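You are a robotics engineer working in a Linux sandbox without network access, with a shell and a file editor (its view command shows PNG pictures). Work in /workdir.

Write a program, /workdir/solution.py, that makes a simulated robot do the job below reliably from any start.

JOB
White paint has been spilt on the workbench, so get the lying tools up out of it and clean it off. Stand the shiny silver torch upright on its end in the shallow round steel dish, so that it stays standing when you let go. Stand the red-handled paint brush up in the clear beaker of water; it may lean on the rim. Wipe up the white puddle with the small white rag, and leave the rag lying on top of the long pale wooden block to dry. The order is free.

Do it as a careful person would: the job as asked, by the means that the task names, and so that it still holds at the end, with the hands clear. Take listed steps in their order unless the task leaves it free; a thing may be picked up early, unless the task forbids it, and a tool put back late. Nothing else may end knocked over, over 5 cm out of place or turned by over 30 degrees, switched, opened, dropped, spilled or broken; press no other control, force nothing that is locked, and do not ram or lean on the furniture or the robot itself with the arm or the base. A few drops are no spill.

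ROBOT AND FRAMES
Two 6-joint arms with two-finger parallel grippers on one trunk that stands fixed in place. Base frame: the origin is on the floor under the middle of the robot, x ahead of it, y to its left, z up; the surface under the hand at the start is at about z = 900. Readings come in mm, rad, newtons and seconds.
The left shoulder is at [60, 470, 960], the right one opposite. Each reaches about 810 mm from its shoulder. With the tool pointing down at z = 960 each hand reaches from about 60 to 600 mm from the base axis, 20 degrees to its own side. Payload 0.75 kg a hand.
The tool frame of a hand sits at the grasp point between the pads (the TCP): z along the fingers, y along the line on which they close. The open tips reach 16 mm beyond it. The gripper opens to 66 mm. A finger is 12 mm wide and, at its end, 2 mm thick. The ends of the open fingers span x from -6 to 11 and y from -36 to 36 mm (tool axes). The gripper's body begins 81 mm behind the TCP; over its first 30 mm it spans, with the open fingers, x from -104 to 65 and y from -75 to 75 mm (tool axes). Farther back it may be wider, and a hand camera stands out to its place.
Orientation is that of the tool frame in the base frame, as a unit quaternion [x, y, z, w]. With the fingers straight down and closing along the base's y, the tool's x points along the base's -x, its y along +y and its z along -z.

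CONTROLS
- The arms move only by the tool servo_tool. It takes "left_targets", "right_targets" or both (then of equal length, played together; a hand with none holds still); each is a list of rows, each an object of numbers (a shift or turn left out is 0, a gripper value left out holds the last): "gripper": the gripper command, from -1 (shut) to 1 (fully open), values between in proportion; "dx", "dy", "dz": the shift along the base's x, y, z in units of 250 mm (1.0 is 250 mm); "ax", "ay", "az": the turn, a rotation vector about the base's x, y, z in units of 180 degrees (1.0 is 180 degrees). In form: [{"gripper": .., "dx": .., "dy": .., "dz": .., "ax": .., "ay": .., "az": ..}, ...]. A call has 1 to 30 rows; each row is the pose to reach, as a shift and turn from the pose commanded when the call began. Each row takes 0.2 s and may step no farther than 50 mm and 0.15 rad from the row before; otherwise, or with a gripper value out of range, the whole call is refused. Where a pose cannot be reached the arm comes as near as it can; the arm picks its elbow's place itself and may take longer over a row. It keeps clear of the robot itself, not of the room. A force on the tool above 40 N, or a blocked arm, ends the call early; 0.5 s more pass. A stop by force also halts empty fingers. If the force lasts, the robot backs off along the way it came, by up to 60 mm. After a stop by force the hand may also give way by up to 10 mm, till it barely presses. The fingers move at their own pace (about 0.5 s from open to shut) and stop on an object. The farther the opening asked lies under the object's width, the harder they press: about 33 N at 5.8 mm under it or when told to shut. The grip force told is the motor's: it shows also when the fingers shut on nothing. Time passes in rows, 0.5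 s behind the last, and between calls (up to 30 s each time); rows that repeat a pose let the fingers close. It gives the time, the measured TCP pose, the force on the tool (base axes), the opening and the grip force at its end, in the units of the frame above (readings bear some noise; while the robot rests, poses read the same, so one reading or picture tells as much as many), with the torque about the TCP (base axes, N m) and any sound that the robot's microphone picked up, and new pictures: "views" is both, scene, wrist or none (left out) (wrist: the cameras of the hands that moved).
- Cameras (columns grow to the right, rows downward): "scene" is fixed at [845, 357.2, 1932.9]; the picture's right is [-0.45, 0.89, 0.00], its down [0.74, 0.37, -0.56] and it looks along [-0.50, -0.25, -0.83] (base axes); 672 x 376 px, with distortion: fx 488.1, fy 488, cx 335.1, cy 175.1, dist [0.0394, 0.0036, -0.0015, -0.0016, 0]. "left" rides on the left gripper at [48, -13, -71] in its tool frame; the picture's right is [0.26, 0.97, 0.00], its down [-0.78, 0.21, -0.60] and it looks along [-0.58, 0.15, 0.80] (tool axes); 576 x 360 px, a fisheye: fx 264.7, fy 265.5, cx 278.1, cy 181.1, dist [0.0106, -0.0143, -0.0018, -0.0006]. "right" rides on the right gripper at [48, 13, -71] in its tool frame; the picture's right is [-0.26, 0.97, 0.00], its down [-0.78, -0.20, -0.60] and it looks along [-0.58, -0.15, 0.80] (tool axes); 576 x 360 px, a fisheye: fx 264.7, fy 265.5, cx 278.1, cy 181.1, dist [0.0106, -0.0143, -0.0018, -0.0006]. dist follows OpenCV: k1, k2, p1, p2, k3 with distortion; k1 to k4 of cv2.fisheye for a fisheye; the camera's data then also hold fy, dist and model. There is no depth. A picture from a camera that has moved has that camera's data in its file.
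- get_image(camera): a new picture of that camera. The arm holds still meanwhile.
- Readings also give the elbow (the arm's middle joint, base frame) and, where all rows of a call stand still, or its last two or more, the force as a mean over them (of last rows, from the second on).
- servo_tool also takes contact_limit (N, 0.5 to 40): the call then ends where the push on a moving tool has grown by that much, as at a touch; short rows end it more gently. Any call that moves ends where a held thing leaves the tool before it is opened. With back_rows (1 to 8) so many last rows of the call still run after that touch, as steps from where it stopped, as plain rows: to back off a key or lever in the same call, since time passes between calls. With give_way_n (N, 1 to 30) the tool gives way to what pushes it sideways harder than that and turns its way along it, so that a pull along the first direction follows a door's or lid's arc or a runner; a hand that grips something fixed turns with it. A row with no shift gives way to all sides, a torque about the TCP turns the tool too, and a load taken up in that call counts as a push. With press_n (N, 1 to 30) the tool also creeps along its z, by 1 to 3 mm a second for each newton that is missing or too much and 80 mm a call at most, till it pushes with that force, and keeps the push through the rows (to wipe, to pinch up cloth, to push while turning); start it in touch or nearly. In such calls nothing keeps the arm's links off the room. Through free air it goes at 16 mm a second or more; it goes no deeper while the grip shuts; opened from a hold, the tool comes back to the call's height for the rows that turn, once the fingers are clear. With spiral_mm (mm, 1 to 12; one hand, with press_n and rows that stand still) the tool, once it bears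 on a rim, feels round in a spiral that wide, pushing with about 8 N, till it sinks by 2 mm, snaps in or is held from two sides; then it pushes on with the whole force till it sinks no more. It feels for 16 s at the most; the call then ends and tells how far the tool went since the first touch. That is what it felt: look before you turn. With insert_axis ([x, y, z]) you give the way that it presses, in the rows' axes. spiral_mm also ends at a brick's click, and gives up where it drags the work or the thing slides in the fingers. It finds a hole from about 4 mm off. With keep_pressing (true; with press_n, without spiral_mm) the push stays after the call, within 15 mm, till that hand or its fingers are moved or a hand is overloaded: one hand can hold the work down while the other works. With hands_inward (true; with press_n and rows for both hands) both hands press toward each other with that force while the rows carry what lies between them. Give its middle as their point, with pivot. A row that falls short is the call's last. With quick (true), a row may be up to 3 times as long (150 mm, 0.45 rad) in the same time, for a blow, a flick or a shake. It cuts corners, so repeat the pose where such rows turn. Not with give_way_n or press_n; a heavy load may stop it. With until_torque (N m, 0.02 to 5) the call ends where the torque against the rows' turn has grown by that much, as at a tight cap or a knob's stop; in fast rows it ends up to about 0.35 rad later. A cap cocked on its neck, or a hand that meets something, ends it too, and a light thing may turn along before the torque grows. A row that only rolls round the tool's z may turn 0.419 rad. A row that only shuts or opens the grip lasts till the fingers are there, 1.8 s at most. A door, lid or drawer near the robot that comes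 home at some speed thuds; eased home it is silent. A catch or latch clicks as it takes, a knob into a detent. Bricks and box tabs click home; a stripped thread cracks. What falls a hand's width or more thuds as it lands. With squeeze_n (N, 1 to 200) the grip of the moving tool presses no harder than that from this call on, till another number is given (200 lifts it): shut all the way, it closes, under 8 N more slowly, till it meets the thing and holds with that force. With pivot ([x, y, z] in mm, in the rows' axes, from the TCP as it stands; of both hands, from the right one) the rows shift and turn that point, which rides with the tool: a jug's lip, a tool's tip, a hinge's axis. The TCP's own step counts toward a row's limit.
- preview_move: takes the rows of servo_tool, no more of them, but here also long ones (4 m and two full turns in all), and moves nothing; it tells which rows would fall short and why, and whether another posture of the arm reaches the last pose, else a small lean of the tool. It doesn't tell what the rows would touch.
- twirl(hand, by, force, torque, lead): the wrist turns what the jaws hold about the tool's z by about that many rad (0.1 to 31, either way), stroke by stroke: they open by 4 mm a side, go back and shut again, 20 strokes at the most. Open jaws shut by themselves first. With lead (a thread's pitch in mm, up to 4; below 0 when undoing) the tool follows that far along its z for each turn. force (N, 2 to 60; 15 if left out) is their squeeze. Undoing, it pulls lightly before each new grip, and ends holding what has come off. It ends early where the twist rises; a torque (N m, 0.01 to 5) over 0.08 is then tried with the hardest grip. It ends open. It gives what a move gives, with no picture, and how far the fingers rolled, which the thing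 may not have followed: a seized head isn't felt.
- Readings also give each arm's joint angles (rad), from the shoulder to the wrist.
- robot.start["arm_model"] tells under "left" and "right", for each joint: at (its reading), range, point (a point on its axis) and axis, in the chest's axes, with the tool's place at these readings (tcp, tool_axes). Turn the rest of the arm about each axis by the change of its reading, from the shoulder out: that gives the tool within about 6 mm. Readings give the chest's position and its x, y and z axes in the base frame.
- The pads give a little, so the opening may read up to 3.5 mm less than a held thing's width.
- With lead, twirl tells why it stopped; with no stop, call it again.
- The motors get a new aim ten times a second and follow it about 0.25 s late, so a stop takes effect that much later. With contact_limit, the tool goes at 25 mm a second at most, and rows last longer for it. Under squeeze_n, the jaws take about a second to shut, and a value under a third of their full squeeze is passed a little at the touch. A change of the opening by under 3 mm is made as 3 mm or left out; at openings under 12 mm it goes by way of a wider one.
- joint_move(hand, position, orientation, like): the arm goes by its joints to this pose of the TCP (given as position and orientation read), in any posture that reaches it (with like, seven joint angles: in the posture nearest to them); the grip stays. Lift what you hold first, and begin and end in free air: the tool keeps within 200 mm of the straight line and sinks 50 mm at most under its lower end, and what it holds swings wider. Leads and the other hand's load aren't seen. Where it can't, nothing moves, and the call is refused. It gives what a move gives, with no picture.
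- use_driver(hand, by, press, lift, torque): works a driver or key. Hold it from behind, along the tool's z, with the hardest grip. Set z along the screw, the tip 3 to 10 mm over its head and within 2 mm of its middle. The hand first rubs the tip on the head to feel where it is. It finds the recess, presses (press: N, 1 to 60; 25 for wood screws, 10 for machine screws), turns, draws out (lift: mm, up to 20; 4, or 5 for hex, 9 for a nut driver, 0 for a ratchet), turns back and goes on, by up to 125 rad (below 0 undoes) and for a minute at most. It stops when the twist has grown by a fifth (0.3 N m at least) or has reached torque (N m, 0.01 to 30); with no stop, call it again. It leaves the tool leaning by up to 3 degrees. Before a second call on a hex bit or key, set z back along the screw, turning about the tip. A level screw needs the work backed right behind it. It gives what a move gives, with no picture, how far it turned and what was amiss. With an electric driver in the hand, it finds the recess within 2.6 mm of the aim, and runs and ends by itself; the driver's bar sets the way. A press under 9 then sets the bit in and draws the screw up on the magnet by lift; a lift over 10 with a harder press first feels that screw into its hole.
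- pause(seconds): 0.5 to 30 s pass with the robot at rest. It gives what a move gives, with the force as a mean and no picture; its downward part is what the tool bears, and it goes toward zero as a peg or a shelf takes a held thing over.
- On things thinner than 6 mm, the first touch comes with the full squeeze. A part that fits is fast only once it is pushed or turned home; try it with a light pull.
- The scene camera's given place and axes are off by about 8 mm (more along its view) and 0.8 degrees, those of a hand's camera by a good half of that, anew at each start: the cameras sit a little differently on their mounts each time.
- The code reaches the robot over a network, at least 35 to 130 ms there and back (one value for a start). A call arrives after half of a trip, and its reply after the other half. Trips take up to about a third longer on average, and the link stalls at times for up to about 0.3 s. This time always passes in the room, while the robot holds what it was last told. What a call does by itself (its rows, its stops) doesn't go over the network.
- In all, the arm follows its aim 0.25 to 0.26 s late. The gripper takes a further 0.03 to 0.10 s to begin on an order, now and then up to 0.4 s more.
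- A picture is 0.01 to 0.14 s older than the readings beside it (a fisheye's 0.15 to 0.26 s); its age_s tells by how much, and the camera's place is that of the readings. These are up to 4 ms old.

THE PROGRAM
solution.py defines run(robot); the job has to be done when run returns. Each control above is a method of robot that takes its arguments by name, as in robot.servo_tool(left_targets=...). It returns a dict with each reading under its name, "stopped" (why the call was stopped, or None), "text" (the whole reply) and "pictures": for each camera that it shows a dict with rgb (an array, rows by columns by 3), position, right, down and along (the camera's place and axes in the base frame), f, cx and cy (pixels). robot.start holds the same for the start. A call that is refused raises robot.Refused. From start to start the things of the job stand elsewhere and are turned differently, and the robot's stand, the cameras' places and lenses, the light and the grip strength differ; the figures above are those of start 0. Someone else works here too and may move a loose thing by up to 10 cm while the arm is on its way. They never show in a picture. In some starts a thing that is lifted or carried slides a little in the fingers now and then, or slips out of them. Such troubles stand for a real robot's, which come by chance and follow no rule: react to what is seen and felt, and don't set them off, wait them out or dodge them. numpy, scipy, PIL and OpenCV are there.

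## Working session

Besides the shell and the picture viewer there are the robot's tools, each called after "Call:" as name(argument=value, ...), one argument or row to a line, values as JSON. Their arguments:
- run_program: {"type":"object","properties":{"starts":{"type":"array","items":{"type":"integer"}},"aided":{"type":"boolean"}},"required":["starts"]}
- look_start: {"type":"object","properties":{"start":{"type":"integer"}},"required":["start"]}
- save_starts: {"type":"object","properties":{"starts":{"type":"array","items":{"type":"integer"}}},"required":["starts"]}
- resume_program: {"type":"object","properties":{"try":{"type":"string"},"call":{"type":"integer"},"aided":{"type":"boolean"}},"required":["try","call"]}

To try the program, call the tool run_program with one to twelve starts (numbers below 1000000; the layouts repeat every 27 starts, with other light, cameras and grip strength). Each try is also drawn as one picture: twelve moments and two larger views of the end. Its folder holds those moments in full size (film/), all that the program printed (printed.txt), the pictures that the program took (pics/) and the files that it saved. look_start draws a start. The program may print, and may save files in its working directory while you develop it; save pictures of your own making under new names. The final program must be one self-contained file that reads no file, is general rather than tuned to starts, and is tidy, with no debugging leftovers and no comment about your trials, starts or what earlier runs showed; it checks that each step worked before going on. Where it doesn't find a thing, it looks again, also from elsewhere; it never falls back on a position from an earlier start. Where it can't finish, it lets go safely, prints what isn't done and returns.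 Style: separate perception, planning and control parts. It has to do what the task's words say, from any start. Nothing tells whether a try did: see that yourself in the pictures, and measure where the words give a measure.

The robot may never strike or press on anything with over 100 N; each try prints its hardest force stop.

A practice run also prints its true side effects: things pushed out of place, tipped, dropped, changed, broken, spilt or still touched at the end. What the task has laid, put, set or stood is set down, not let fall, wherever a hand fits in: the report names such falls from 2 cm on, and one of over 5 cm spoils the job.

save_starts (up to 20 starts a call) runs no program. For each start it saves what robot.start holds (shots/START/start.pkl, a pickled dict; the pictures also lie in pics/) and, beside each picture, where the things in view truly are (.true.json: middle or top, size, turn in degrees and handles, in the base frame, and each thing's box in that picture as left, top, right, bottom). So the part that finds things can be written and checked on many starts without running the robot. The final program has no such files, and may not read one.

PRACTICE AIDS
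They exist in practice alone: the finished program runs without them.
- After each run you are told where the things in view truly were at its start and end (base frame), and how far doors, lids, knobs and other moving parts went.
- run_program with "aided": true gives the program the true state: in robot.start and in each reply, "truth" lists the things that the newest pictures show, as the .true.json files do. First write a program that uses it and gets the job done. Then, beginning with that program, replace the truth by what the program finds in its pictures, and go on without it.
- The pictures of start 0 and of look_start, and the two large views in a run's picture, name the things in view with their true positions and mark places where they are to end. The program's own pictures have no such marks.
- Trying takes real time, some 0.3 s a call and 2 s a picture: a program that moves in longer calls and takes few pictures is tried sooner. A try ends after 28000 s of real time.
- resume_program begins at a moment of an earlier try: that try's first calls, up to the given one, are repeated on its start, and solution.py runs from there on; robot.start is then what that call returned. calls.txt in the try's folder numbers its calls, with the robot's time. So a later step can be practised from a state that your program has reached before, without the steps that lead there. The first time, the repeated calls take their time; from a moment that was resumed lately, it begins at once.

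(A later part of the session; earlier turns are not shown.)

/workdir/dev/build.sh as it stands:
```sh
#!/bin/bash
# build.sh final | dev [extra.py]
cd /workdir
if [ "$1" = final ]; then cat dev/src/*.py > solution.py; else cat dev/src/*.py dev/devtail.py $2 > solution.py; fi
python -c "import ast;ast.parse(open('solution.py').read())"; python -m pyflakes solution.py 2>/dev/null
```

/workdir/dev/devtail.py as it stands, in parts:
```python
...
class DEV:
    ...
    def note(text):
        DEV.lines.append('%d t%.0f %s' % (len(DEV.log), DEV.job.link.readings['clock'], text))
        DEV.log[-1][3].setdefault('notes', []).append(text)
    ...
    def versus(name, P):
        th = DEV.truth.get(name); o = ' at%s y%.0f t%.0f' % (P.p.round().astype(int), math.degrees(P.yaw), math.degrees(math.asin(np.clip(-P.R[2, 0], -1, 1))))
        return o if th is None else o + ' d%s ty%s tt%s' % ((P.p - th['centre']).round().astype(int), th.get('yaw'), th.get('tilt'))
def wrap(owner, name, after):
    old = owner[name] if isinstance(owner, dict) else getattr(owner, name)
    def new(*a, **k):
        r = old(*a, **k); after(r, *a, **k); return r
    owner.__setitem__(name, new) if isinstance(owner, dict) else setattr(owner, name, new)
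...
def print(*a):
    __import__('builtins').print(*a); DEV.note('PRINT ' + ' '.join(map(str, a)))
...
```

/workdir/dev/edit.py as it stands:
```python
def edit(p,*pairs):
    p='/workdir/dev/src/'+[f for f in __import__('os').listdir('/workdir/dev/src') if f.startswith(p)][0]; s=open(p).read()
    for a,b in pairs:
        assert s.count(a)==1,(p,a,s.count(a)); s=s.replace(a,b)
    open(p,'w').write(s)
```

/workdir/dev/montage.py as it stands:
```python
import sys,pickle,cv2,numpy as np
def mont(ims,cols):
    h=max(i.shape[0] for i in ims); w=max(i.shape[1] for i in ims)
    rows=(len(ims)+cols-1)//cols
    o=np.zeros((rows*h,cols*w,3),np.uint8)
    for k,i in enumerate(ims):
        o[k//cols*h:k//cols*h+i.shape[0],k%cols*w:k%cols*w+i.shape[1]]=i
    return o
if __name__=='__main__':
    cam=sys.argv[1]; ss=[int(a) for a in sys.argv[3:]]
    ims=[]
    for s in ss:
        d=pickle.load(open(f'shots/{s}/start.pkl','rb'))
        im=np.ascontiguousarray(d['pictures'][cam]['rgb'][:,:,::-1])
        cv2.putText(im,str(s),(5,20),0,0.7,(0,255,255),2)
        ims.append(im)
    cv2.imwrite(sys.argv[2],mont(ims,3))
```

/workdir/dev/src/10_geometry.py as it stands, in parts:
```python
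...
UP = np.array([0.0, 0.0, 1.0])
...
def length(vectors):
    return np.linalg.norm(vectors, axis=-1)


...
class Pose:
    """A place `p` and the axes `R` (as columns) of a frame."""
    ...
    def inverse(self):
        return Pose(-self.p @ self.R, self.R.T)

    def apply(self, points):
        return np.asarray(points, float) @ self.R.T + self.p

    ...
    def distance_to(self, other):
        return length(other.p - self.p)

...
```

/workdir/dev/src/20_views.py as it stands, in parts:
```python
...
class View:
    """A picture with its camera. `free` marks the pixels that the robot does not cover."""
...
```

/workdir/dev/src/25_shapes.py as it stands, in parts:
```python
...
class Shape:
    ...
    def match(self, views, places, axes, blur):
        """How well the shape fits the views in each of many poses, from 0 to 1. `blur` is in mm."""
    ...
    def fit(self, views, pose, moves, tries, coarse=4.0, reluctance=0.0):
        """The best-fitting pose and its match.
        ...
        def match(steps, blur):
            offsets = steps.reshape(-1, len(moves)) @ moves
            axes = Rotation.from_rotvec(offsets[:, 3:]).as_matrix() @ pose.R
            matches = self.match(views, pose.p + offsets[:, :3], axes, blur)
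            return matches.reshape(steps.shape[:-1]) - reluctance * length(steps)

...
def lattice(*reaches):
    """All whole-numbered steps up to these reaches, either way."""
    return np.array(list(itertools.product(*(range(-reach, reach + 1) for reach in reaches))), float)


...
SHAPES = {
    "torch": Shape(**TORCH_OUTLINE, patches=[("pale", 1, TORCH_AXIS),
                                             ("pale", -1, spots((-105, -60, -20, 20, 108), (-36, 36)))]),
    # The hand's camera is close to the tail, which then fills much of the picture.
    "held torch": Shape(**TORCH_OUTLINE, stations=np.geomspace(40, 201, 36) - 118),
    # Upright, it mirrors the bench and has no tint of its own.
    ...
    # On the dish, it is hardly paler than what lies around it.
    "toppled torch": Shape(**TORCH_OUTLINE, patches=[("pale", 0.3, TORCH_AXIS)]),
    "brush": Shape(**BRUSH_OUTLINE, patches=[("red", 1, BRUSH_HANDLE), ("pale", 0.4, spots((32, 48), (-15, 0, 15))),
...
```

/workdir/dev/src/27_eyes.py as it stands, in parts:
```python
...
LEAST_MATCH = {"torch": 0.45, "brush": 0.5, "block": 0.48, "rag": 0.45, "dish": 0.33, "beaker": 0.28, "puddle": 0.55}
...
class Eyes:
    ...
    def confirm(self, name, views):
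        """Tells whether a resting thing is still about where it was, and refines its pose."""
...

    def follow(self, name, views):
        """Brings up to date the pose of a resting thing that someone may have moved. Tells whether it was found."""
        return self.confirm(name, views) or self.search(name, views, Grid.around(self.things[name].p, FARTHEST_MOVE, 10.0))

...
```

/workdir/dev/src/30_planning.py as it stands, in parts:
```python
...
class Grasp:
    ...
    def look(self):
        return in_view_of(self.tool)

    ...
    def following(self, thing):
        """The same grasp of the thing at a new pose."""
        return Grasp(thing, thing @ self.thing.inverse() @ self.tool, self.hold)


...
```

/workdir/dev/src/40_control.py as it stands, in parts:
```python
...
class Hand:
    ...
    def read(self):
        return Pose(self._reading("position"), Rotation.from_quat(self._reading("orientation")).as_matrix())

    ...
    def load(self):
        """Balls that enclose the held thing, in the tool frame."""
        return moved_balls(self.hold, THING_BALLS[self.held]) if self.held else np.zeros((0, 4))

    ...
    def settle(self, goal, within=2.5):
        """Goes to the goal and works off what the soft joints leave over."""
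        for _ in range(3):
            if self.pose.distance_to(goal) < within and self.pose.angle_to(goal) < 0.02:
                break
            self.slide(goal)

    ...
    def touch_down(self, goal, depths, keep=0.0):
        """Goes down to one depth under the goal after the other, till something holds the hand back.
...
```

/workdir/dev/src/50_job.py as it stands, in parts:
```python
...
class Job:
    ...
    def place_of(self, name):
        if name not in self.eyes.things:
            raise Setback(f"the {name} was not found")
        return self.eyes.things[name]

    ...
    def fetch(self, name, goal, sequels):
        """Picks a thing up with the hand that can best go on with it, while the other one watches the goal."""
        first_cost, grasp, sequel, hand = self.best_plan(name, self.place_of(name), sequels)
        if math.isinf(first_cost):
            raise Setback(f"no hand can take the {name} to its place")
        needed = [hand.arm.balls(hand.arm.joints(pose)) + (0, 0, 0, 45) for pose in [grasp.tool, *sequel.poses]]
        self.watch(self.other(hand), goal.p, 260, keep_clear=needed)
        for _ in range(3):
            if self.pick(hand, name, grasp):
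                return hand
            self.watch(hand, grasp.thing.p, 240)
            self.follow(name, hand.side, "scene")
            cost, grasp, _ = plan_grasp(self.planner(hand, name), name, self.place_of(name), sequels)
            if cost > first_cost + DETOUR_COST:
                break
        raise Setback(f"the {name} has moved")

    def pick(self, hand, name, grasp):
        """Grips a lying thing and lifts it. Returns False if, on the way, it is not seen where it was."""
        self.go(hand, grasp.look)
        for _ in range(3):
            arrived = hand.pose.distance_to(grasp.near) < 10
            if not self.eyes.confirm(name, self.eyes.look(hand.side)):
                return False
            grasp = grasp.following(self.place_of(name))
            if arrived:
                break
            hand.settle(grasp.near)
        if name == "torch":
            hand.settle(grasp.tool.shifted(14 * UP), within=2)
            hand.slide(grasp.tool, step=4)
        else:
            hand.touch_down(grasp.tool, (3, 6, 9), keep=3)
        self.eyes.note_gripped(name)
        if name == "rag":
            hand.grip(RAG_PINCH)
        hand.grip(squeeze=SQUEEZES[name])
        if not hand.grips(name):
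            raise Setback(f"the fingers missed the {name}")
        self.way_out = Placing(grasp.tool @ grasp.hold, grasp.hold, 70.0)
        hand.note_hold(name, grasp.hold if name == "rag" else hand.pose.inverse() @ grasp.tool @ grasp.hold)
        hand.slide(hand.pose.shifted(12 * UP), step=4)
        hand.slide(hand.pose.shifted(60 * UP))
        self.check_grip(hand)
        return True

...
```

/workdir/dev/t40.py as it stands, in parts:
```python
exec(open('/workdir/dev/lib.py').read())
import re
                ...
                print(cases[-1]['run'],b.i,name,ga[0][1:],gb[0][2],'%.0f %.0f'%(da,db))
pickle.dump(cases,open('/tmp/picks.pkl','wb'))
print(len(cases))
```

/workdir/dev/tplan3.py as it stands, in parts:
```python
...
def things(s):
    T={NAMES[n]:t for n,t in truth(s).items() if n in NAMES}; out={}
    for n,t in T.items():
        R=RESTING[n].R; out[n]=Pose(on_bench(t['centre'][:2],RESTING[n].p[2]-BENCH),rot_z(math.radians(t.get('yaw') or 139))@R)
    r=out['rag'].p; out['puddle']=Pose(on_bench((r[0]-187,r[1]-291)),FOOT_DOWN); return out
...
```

```bash
cd /workdir; cat > dev/t41.py <<'E'
exec(open('/workdir/dev/lib.py').read())
cases=pickle.load(open('/tmp/picks.pkl','rb'))
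def mk(d):
    v=View.__new__(View)
    for k,x in d.items(): setattr(v,k,Pose(*x) if k in('pose','carrier','mount') else x)
    return v
def recheck(shape,view,known):
    side=np.cross(UP,known.R[:,0]); side/=length(side)
    moves=np.array([(*3*side,0,0,0),(0,0,0,0,0,0.04)])
    return shape.fit([view],known,moves,lattice(3,3),coarse=3.0)
for c in cases:
    known=Pose(*c['known']); name=c['name']; va,vb=mk(c['va']),mk(c['vb'])
    shape=SHAPES['toppled torch' if name=='torch' and c['lift']>10 else name]
    ma=shape.match([va],known.p[None],known.R[None],1.0)[0]
    P,m=recheck(shape,vb,known)
    d=known.inverse().apply(P.p); t=c['truth']
    dt=(known.p-t['centre'])@known.R if t else np.zeros(3)
    sim=[recheck(shape,vb,known@Pose((s,0,0)))[1] for s in (-40,-25,25,40)]
    moved=length(np.subtract(t['centre'],c['truth_a']['centre'])) if t and c['truth_a'] else -1
    print('%-12s %3d %-5s l%2d look %.2f/%.2f near %.2f now %.2f r%.2f side%5.1f yaw%5.1f true along%4.0f | %s mv%.0f'%(c['run'][1:].replace('start','s'),c['i'],name,c['lift'],c['ma'],ma,c['mb'],m,m/c['ma'],d[1],np.degrees(P.yaw-known.yaw),dt[0],' '.join('%.2f'%(s/c['ma']) for s in sim),moved))
    va.clues=vb.clues=None
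E
python dev/t41.py > /tmp/t41.txt; grep torch /tmp/t41.txt | cut -c1-130
```

```text
34_s1         27 torch l 0 look 0.78/0.79 near 0.79 now 0.78 r1.01 side  0.2 yaw  0.2 true along  -2 | 0.72 0.80 0.81 0.78 mv0
34_s10        28 torch l 0 look 0.70/0.71 near 0.67 now 0.62 r0.89 side  0.3 yaw  0.2 true along   4 | 0.75 0.78 0.79 0.72 mv0
34_s10        88 torch l 0 look 0.71/0.72 near 0.64 now 0.65 r0.91 side  0.7 yaw  0.5 true along  -3 | 0.70 0.75 0.80 0.68 mv0
34_s6         26 torch l 0 look 0.75/0.77 near 0.76 now 0.76 r1.02 side -0.4 yaw -0.2 true along   0 | 0.75 0.84 0.86 0.82 mv0
34_s7         26 torch l 0 look 0.73/0.74 near 0.77 now 0.76 r1.04 side -0.1 yaw -0.0 true along  -5 | 0.75 0.80 0.87 0.82 mv0
34_s9         27 torch l 0 look 0.71/0.72 near 0.73 now 0.71 r1.00 side  1.6 yaw -0.4 true along  -4 | 0.78 0.90 0.79 0.80 mv0
35_s11        30 torch l 0 look 0.72/0.72 near 0.72 now 0.71 r0.98 side -0.2 yaw  0.5 true along  -6 | 0.81 0.80 0.80 0.77 mv0
35_s12        29 torch l 0 look 0.74/0.74 near 0.75 now 0.66 r0.89 side -0.8 yaw  0.6 true along   0 | 0.79 0.83 0.78 0.78 mv0
35_s13        28 torch l 0 look 0.74/0.74 near 0.73 now 0.70 r0.95 side  0.2 yaw  0.5 true along  -3 | 0.74 0.83 0.88 0.84 mv0
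35_s14        36 torch l 0 look 0.75/0.74 near 0.80 now 0.77 r1.03 side  1.1 yaw -0.4 true along  -2 | 0.81 0.87 0.87 0.83 mv0
35_s15        28 torch l 0 look 0.75/0.75 near 0.78 now 0.67 r0.89 side  0.0 yaw -0.3 true along   4 | 0.82 0.81 0.83 0.77 mv0
35_s8         29 torch l 0 look 0.74/0.74 near 0.78 now 0.77 r1.03 side -0.1 yaw -0.2 true along   2 | 0.81 0.85 0.81 0.78 mv0
36_s1         37 torch l 0 look 0.70/0.70 near 0.65 now 0.62 r0.88 side -0.0 yaw -0.7 true along   5 | 0.76 0.81 0.76 0.70 mv0
36_s10        29 torch l 0 look 0.71/0.70 near 0.72 now 0.70 r0.99 side  0.6 yaw  0.2 true along   4 | 0.83 0.86 0.84 0.81 mv0
36_s13        28 torch l 0 look 0.73/0.73 near 0.73 now 0.67 r0.92 side -0.4 yaw  0.5 true along  -3 | 0.82 0.88 0.89 0.84 mv0
36_s13        61 torch l 0 look 0.73/0.73 near 0.69 now 0.65 r0.89 side  0.0 yaw  0.2 true along  -3 | 0.80 0.85 0.78 0.83 mv0
36_s16        37 torch l 0 look 0.72/0.72 near 0.72 now 0.71 r0.98 side -0.0 yaw  0.3 true along   4 | 0.80 0.86 0.86 0.77 mv0
36_s16       106 torch l 0 look 0.73/0.73 near 0.74 now 0.71 r0.97 side -0.0 yaw  0.1 true along   3 | 0.79 0.84 0.84 0.78 mv0
36_s6         29 torch l 0 look 0.75/0.75 near 0.76 now 0.74 r0.98 side  0.1 yaw -0.3 true along  -0 | 0.78 0.83 0.86 0.83 mv0
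36_s6         96 torch l 0 look 0.76/0.76 near 0.76 now 0.73 r0.96 side -0.2 yaw -0.0 true along  -0 | 0.78 0.81 0.84 0.81 mv0
36_s6        261 torch l 0 look 0.74/0.74 near 0.75 now 0.73 r0.99 side -0.4 yaw -0.2 true along   6 | 0.79 0.86 0.84 0.80 mv0
36_s7         28 torch l 0 look 0.72/0.72 near 0.73 now 0.72 r1.00 side  0.4 yaw  0.0 true along   3 | 0.79 0.87 0.81 0.77 mv0
37_s17        29 torch l 0 look 0.78/0.78 near 0.76 now 0.76 r0.97 side  0.1 yaw -0.4 true along  -1 | 0.74 0.81 0.69 0.66 mv0
37_s17        56 torch l 0 look 0.76/0.76 near 0.76 now 0.73 r0.96 side  0.9 yaw  0.6 true along  -4 | 0.77 0.81 0.75 0.74 mv0
37_s18        29 torch l 0 look 0.76/0.76 near 0.75 now 0.71 r0.94 side -0.3 yaw -0.1 true along  -2 | 0.73 0.82 0.81 0.77 mv0
37_s18        57 torch l 0 look 0.73/0.73 near 0.75 now 0.73 r0.99 side  1.0 yaw -0.2 true along   7 | 0.79 0.85 0.76 0.74 mv0
37_s19        28 torch l 0 look 0.69/0.69 near 0.67 now 0.67 r0.97 side  0.2 yaw -0.0 true along  -0 | 0.83 0.84 0.95 0.90 mv0
37_s19        88 torch l 0 look 0.68/0.68 near 0.67 now 0.67 r0.98 side  0.4 yaw  0.1 true along   0 | 0.86 0.87 0.89 0.90 mv0
37_s20        28 torch l 0 look 0.77/0.77 near 0.75 now 0.73 r0.94 side  0.2 yaw  0.0 true along  -5 | 0.73 0.80 0.74 0.70 mv0
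37_s20        58 torch l 0 look 0.69/0.69 near 0.67 now 0.65 r0.95 side -5.0 yaw  4.2 true along   2 | 0.81 0.82 0.82 0.82 mv0
38_s21        28 torch l 0 look 0.72/0.72 near 0.73 now 0.72 r1.00 side -0.1 yaw  0.2 true along  -5 | 0.78 0.83 0.89 0.84 mv0
38_s22        35 torch l 0 look 0.70/0.70 near 0.67 now 0.64 r0.91 side -0.6 yaw -0.4 true along   9 | 0.76 0.83 0.85 0.84 mv0
38_s23        29 torch l 0 look 0.72/0.72 near 0.73 now 0.71 r0.99 side  0.0 yaw  0.3 true along   7 | 0.80 0.85 0.80 0.78 mv0
38_s24        30 torch l 0 look 0.72/0.72 near 0.74 now 0.72 r1.00 side  0.1 yaw  0.4 true along   1 | 0.82 0.88 0.84 0.78 mv0
38_s24        85 torch l 0 look 0.72/0.72 near 0.75 now 0.71 r0.98 side  0.2 yaw  0.3 true along   1 | 0.82 0.88 0.84 0.81 mv0
39_s21        35 torch l 0 look 0.71/0.71 near 0.68 now 0.65 r0.91 side -0.1 yaw -0.1 true along   2 | 0.73 0.81 0.79 0.81 mv0
39_s21        76 torch l 0 look 0.71/0.71 near 0.69 now 0.66 r0.93 side -0.2 yaw -0.1 true along   2 | 0.73 0.81 0.80 0.83 mv0
39_s21       109 torch l 0 look 0.71/0.71 near 0.69 now 0.66 r0.93 side  0.5 yaw  0.3 true along   4 | 0.76 0.82 0.84 0.83 mv0
39_s21       177 torch l28 look 0.52/0.52 near 0.53 now 0.50 r0.96 side  0.3 yaw -0.3 true along  -5 | 0.64 0.81 0.80 0.64 mv0
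39_s24        30 torch l 0 look 0.72/0.72 near 0.75 now 0.71 r0.99 side  0.1 yaw  0.1 true along   1 | 0.81 0.86 0.84 0.80 mv0
39_s24        98 torch l 0 look 0.58/0.58 near 0.56 now 0.45 r0.78 side -0.4 yaw -0.3 true along   1 | 0.79 0.89 0.87 0.86 mv0
39_s24       111 torch l 0 look 0.58/0.58 near 0.57 now 0.47 r0.80 side -0.1 yaw -0.7 true along   1 | 0.80 0.80 0.85 0.88 mv0
39_s24       143 torch l 0 look 0.68/0.70 near 0.66 now 0.65 r0.96 side -0.7 yaw  0.1 true along   4 | 0.80 0.83 0.83 0.82 mv0
39_s24       246 torch l25 look 0.45/0.45 near 0.44 now 0.42 r0.93 side  1.3 yaw  0.9 true along  -3 | 0.66 0.83 0.83 0.74 mv0
39_s24       256 torch l25 look 0.51/0.51 near 0.44 now 0.44 r0.86 side  0.2 yaw  0.1 true along  -5 | 0.58 0.74 0.74 0.66 mv0
39_s24       266 torch l25 look 0.51/0.51 near 0.46 now 0.45 r0.88 side  0.4 yaw -0.5 true along  -5 | 0.57 0.73 0.76 0.67 mv0
39_s25        35 torch l 0 look 0.72/0.72 near 0.74 now 0.73 r1.02 side  0.6 yaw  0.0 true along   8 | 0.82 0.88 0.85 0.79 mv0
39_s25       107 torch l26 look 0.46/0.46 near 0.49 now 0.44 r0.96 side -0.3 yaw  0.3 true along  -2 | 0.64 0.79 0.81 0.71 mv0
39_s26        29 torch l 0 look 0.68/0.68 near 0.64 now 0.61 r0.90 side  0.4 yaw  0.0 true along   5 | 0.82 0.85 0.83 0.78 mv0
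39_s26       103 torch l25 look 0.50/0.50 near 0.49 now 0.47 r0.94 side  0.6 yaw -0.0 true along  -2 | 0.54 0.76 0.80 0.74 mv0
39_s26       113 torch l25 look 0.49/0.49 near 0.48 now 0.47 r0.96 side  0.5 yaw -0.5 true along  -2 | 0.56 0.78 0.83 0.76 mv0
39_s26       124 torch l25 look 0.49/0.49 near 0.49 now 0.48 r0.97 side  0.5 yaw -0.5 true along  -2 | 0.59 0.78 0.82 0.72 mv0
39_s26       162 torch l26 look 0.50/0.50 near 0.51 now 0.46 r0.93 side  0.5 yaw  0.0 true along  -4 | 0.55 0.75 0.81 0.75 mv0
```

```bash
cd /workdir; grep -v torch /tmp/t41.txt | cut -c1-130 | awk 'NR%2==0'
```

```text
34_s1        138 brush l 0 look 0.77/0.77 near 0.76 now 0.77 r1.00 side -0.5 yaw -0.0 true along  -3 | 0.47 0.51 0.62 0.43 mv0
34_s10       206 brush l 0 look 0.80/0.80 near 0.78 now 0.78 r0.98 side -0.1 yaw  0.1 true along  -4 | 0.44 0.55 0.52 0.36 mv0
34_s6        106 brush l 0 look 0.76/0.76 near 0.75 now 0.74 r0.97 side -0.3 yaw  1.9 true along -11 | 0.52 0.57 0.68 0.51 mv0
34_s7        136 brush l 0 look 0.66/0.66 near 0.67 now 0.66 r1.00 side -5.6 yaw -3.4 true along  -6 | 0.64 0.70 0.57 0.45 mv0
34_s9         64 rag   l 0 look 0.68/0.67 near 0.67 now 0.66 r0.97 side  0.2 yaw  1.2 true along  -1 | 0.42 0.52 0.65 0.60 mv0
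34_s9        187 brush l 0 look 0.70/0.70 near 0.73 now 0.72 r1.03 side  0.2 yaw -0.1 true along  -6 | 0.56 0.64 0.64 0.47 mv0
35_s11       149 brush l 0 look 0.74/0.74 near 0.76 now 0.74 r1.00 side -0.3 yaw -0.0 true along   1 | 0.50 0.65 0.58 0.44 mv0
35_s12       141 brush l 0 look 0.77/0.77 near 0.79 now 0.79 r1.02 side  0.0 yaw  0.1 true along  -2 | 0.42 0.52 0.56 0.42 mv0
35_s13       154 brush l 0 look 0.80/0.80 near 0.78 now 0.78 r0.97 side -0.1 yaw -0.1 true along  -2 | 0.45 0.50 0.54 0.40 mv0
35_s14       152 brush l 0 look 0.78/0.78 near 0.75 now 0.74 r0.95 side -0.0 yaw  0.1 true along  -6 | 0.47 0.51 0.62 0.45 mv0
35_s15       146 brush l 0 look 0.80/0.80 near 0.76 now 0.77 r0.96 side -0.3 yaw  0.2 true along  -6 | 0.45 0.50 0.60 0.44 mv0
35_s8        157 brush l 0 look 0.74/0.74 near 0.75 now 0.74 r1.00 side -0.3 yaw  0.2 true along  -1 | 0.53 0.55 0.58 0.43 mv0
36_s1        148 brush l 0 look 0.77/0.77 near 0.76 now 0.77 r1.00 side -0.2 yaw  0.0 true along  -3 | 0.46 0.52 0.61 0.42 mv0
36_s10       143 brush l 0 look 0.80/0.80 near 0.42 now 0.23 r0.29 side -8.4 yaw  8.2 true along  60 | 0.51 0.37 0.20 0.10 mv70
36_s13        98 rag   l 0 look 0.67/0.67 near 0.67 now 0.64 r0.95 side -0.5 yaw  0.7 true along  -4 | 0.45 0.58 0.64 0.59 mv0
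36_s16       147 rag   l 0 look 0.70/0.70 near 0.70 now 0.69 r0.99 side  0.3 yaw  1.1 true along  -6 | 0.42 0.55 0.57 0.53 mv0
36_s6        138 rag   l 0 look 0.69/0.69 near 0.68 now 0.67 r0.97 side  0.3 yaw  1.6 true along  -5 | 0.41 0.53 0.64 0.60 mv0
36_s6        222 brush l 0 look 0.80/0.80 near 0.80 now 0.80 r1.00 side  0.3 yaw -0.2 true along -11 | 0.50 0.56 0.61 0.44 mv0
36_s7        142 brush l 0 look 0.65/0.65 near 0.67 now 0.67 r1.03 side -5.2 yaw -3.2 true along  -6 | 0.65 0.73 0.59 0.45 mv0
37_s17       132 brush l 0 look 0.63/0.63 near 0.63 now 0.58 r0.93 side  0.8 yaw -1.2 true along   1 | 0.00 0.44 0.45 0.40 mv0
37_s18       105 brush l 0 look 0.79/0.79 near 0.63 now 0.63 r0.80 side  0.5 yaw -0.1 true along  -5 | 0.00 0.34 0.37 0.32 mv0
37_s18       172 brush l 0 look 0.74/0.74 near 0.76 now 0.75 r1.02 side  0.6 yaw -0.2 true along -10 | 0.52 0.59 0.60 0.46 mv0
37_s20       100 brush l 0 look 0.73/0.73 near 0.71 now 0.69 r0.95 side -0.1 yaw  0.2 true along  -5 | 0.61 0.66 0.58 0.44 mv0
```

```bash
cd /workdir; python - <<'E'
import sys; sys.path.insert(0,'dev')
from edit import edit
edit('27',('''    def follow(self, name, views):''','''    def confirm_close(self, name, view):
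        """Like `confirm`, from so close that an end may be out of sight: the place along its length is kept."""
        known = self.things[name]
        moves = np.array([(*3 * known.R[:, 1], 0, 0, 0), (0, 0, 0, 0, 0, 0.04)])
        pose, match = self.shapes[name].fit([view], known, moves, lattice(3, 3), coarse=3.0)
        if match < 0.8 * LEAST_MATCH[name]:
            return False
        self.things[name] = pose
        return True

    def follow(self, name, views):'''))
edit('50',('''        for _ in range(3):
            arrived = hand.pose.distance_to(grasp.near) < 10
            if not self.eyes.confirm(name, self.eyes.look(hand.side)):
                return False
            grasp = grasp.following(self.place_of(name))
            if arrived:
                break
            hand.settle(grasp.near)
''','''        if not self.eyes.confirm(name, self.eyes.look(hand.side)):
            return False
        hand.settle(grasp.following(self.place_of(name)).near)
        if not self.eyes.confirm_close(name, *self.eyes.look(hand.side)):
            return False
        grasp = grasp.following(self.place_of(name))
'''))
E
cat >> dev/devtail.py <<'E'
wrap(Eyes, 'confirm_close', lambda r, self, name, view: DEV.note('close %s %s%s' % (name, r, DEV.versus(name, self.things[name]))))
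E
sed -n 1,200p runs/039_start21/notes.txt | sed -n '14,62p' | cut -c1-170; grep -n -B3 -A3 STOP runs/039_start25/notes.txt | cut -c1-170 | head -50
```

```text
29 t41 rest torch n27 l0 m0.72 at[305 175 919] y-84 t-3 d[-5  3 -3] ty-85.0 tt0
29 t41 plan torch left cost1.1 along0 tilt0.40
32 t45 rest torch n3 l0 m0.71 at[306 169 919] y-84 t-3 d[-4 -3 -3] ty-85.0 tt0
35 t49 rest torch n3 l0 m0.68 at[307 162 919] y-85 t-3 d[ -3 -10  -3] ty-85.0 tt0
38 t53 grip 0 z900.6 l F[0 1 7] g27.0/31.9
42 t58 held torch m0.11 ch[-12.2  -2.5  18. ][  1.  -13.9   2.8] at[308 143 975] y-88 t-16 d[ -2 -29   6] ty-85.0 tt16
42 t58 PRINT Setback: the torch does not sit well in the fingers.
47 t64 STOP stopped in row 7 (left hand): the force on the tool passed its limit at 48 N (the readings are from after the 
47 t64 touch True l err[ 1.2 -0.6 23.8][-1.9 -0.6  0.6] F[-2  2 -2] g24.3/31.9
48 t65 grip 66.0 z924.9 l F[-3  2  0] g66.0/0.1
50 t68 grip 66.0 z1127.1 r F[ 0  1 -1] g66.0/0.0
68 t92 rest dish n3 l0 m0.64 at[527  46 900] y0 t90 d[ -4   3 -21] ty-85.0 tt0
68 t92 stand torch m0.05 at[477  68 996] y0 t90 d[ 169 -102   74] ty-85.0 tt0
68 t92 rest torch n25 l0 m0.28 at[529  33 919] y-174 t-3 d[ 221 -137   -3] ty-85.0 tt0
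68 t92 rest torch n25 l28 m0.29 at[537  65 947] y-16 t10 d[ 229 -105   25] ty-85.0 tt0
68 t92 rest torch n25 l29 m0.30 at[526  67 948] y97 t-15 d[ 218 -103   26] ty-85.0 tt0
68 t92 rest torch n25 l19 m0.30 at[533  53 938] y-14 t13 d[ 225 -117   16] ty-85.0 tt0
68 t92 rest torch n25 l22 m0.31 at[529  64 941] y99 t-19 d[ 221 -106   19] ty-85.0 tt0
68 t92 toppled m0.34 at[537  72 941] y107 t-26 d[229 -98  19] ty-85.0 tt0
68 t92 rest torch n48 l0 m0.63 at[303 174 919] y-84 t-3 d[-5  4 -3] ty-85.0 tt0
68 t92 rest beaker n3 l0 m0.44 at[ 426 -137  900] y0 t90 d[ -3   2 -60] ty92.0 tt0
68 t92 rest brush n48 l0 m0.69 at[ 344 -452  908] y166 t-0 d[ 3 -3  0] ty165.0 tt0
68 t92 rest block n3 l0 m0.83 at[310 433 910] y56 t-0 d[-5  1  0] ty56.0 tt0
68 t92 rest rag n48 l0 m0.77 at[490 193 903] y139 t-0 d[-5  2  0] tyNone ttNone
68 t92 plan torch left cost1.1 along0 tilt0.40
68 t92 plan torch left cost1.1 along0 tilt0.40
72 t114 rest torch n3 l0 m0.71 at[305 167 919] y-84 t-3 d[-3 -3 -3] ty-85.0 tt0
76 t118 rest torch n3 l0 m0.69 at[305 165 919] y-84 t-3 d[-3 -5 -3] ty-85.0 tt0
79 t122 grip 0 z900.8 l F[-1  2  5] g27.0/32.3
81 t126 STOP stopped in row 6 (left hand): the held thing left the tool; the commanded pose is now the measured one
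81 t126 PRINT Setback: the thing slipped out of the fingers.
82 t127 grip 66.0 z971.8 l F[ 1 -1 -1] g65.7/0.0
84 t130 grip 66.0 z1131.6 r F[-1  1  0] g66.0/0.1
102 t154 rest dish n3 l0 m0.64 at[527  46 900] y0 t90 d[ -4   3 -21] ty-85.0 tt0
102 t154 stand torch m0.06 at[502  99 996] y0 t90 d[203 -94  74] ty-79.0 tt0
102 t154 rest torch n25 l0 m0.25 at[545  37 919] y118 t-3 d[ 246 -156   -3] ty-79.0 tt0
102 t154 rest torch n25 l28 m0.27 at[546  70 947] y-35 t10 d[ 247 -123   25] ty-79.0 tt0
102 t154 rest torch n25 l29 m0.27 at[510  39 948] y128 t-15 d[ 211 -154   26] ty-79.0 tt0
102 t154 rest torch n25 l19 m0.28 at[531  49 938] y-21 t13 d[ 232 -144   16] ty-79.0 tt0
102 t154 rest torch n25 l22 m0.29 at[510  52 941] y135 t-19 d[ 211 -141   19] ty-79.0 tt0
102 t154 toppled m0.32 at[511  57 938] y140 t-24 d[ 212 -136   16] ty-79.0 tt0
102 t154 rest torch n48 l0 m0.72 at[294 196 919] y-78 t-3 d[-5  3 -3] ty-79.0 tt0
102 t154 rest beaker n3 l0 m0.46 at[ 426 -137  900] y0 t90 d[ -3   2 -60] ty92.0 tt0
102 t154 rest brush n48 l0 m0.78 at[ 346 -448  908] y166 t-0 d[5 1 0] ty165.0 tt0
102 t154 rest block n3 l0 m0.82 at[310 434 910] y57 t-0 d[-5  2  0] ty56.0 tt0
102 t154 rest rag n48 l0 m0.77 at[490 193 903] y139 t-0 d[-5  2  0] tyNone ttNone
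102 t154 plan torch left cost1.1 along0 tilt0.40
102 t154 plan torch left cost1.1 along0 tilt0.40
106 t179 rest torch n3 l0 m0.71 at[296 188 919] y-78 t-3 d[-3 -5 -3] ty-79.0 tt0
50-110 t164 grip 0 z923.4 l F[-1  1  5] g27.4/32.3
51-114 t168 reg left [-3 -1 -1][ 0.1 -0.3  0.5] n25
52-114 t168 held torch m0.25 ch[-0.6  0.5  2.8][ 0.8 -0.6  2.2] at[ 594  174 1022] y-96 t-21 d[2 0 0] ty-100.0 tt115
53:115 t170 STOP stopped in row 3 (left hand): the force on the tool passed its limit at 40 N (the readings are from after the 
54:116 t171 STOP stopped in row 3 (left hand): the force on the tool passed its limit at 40 N (the readings are from after the 
55-123 t180 held torch m0.22 ch[-1.  -1.9  1. ][0.6 0.6 0.7] at[ 543   81 1057] y-60 t89 d[0 1 3] ty113.0 tt94
56-123 t180 rest dish n3 l0 m0.57 at[543  76 900] y0 t90 d[  3  -4 -21] ty-90.0 tt0
57-127 t184 held torch m0.24 ch[-0.2 -0.8  3.6][0.6 0.  1. ] at[ 544   74 1024] y126 t90 d[ 2 -2  2] ty113.0 tt96
```

```bash
cd /workdir; python - <<'E'
import sys; sys.path.insert(0,'dev')
from edit import edit
edit('50',('hand.touch_down(seat, range(-6, 10, 3))','hand.touch_down(seat, range(-30, 11, 4))'),('TRIES_PER_CHORE = 5','TRIES_PER_CHORE = 7'))
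E
dev/build.sh dev
```

```text
(no output)
```

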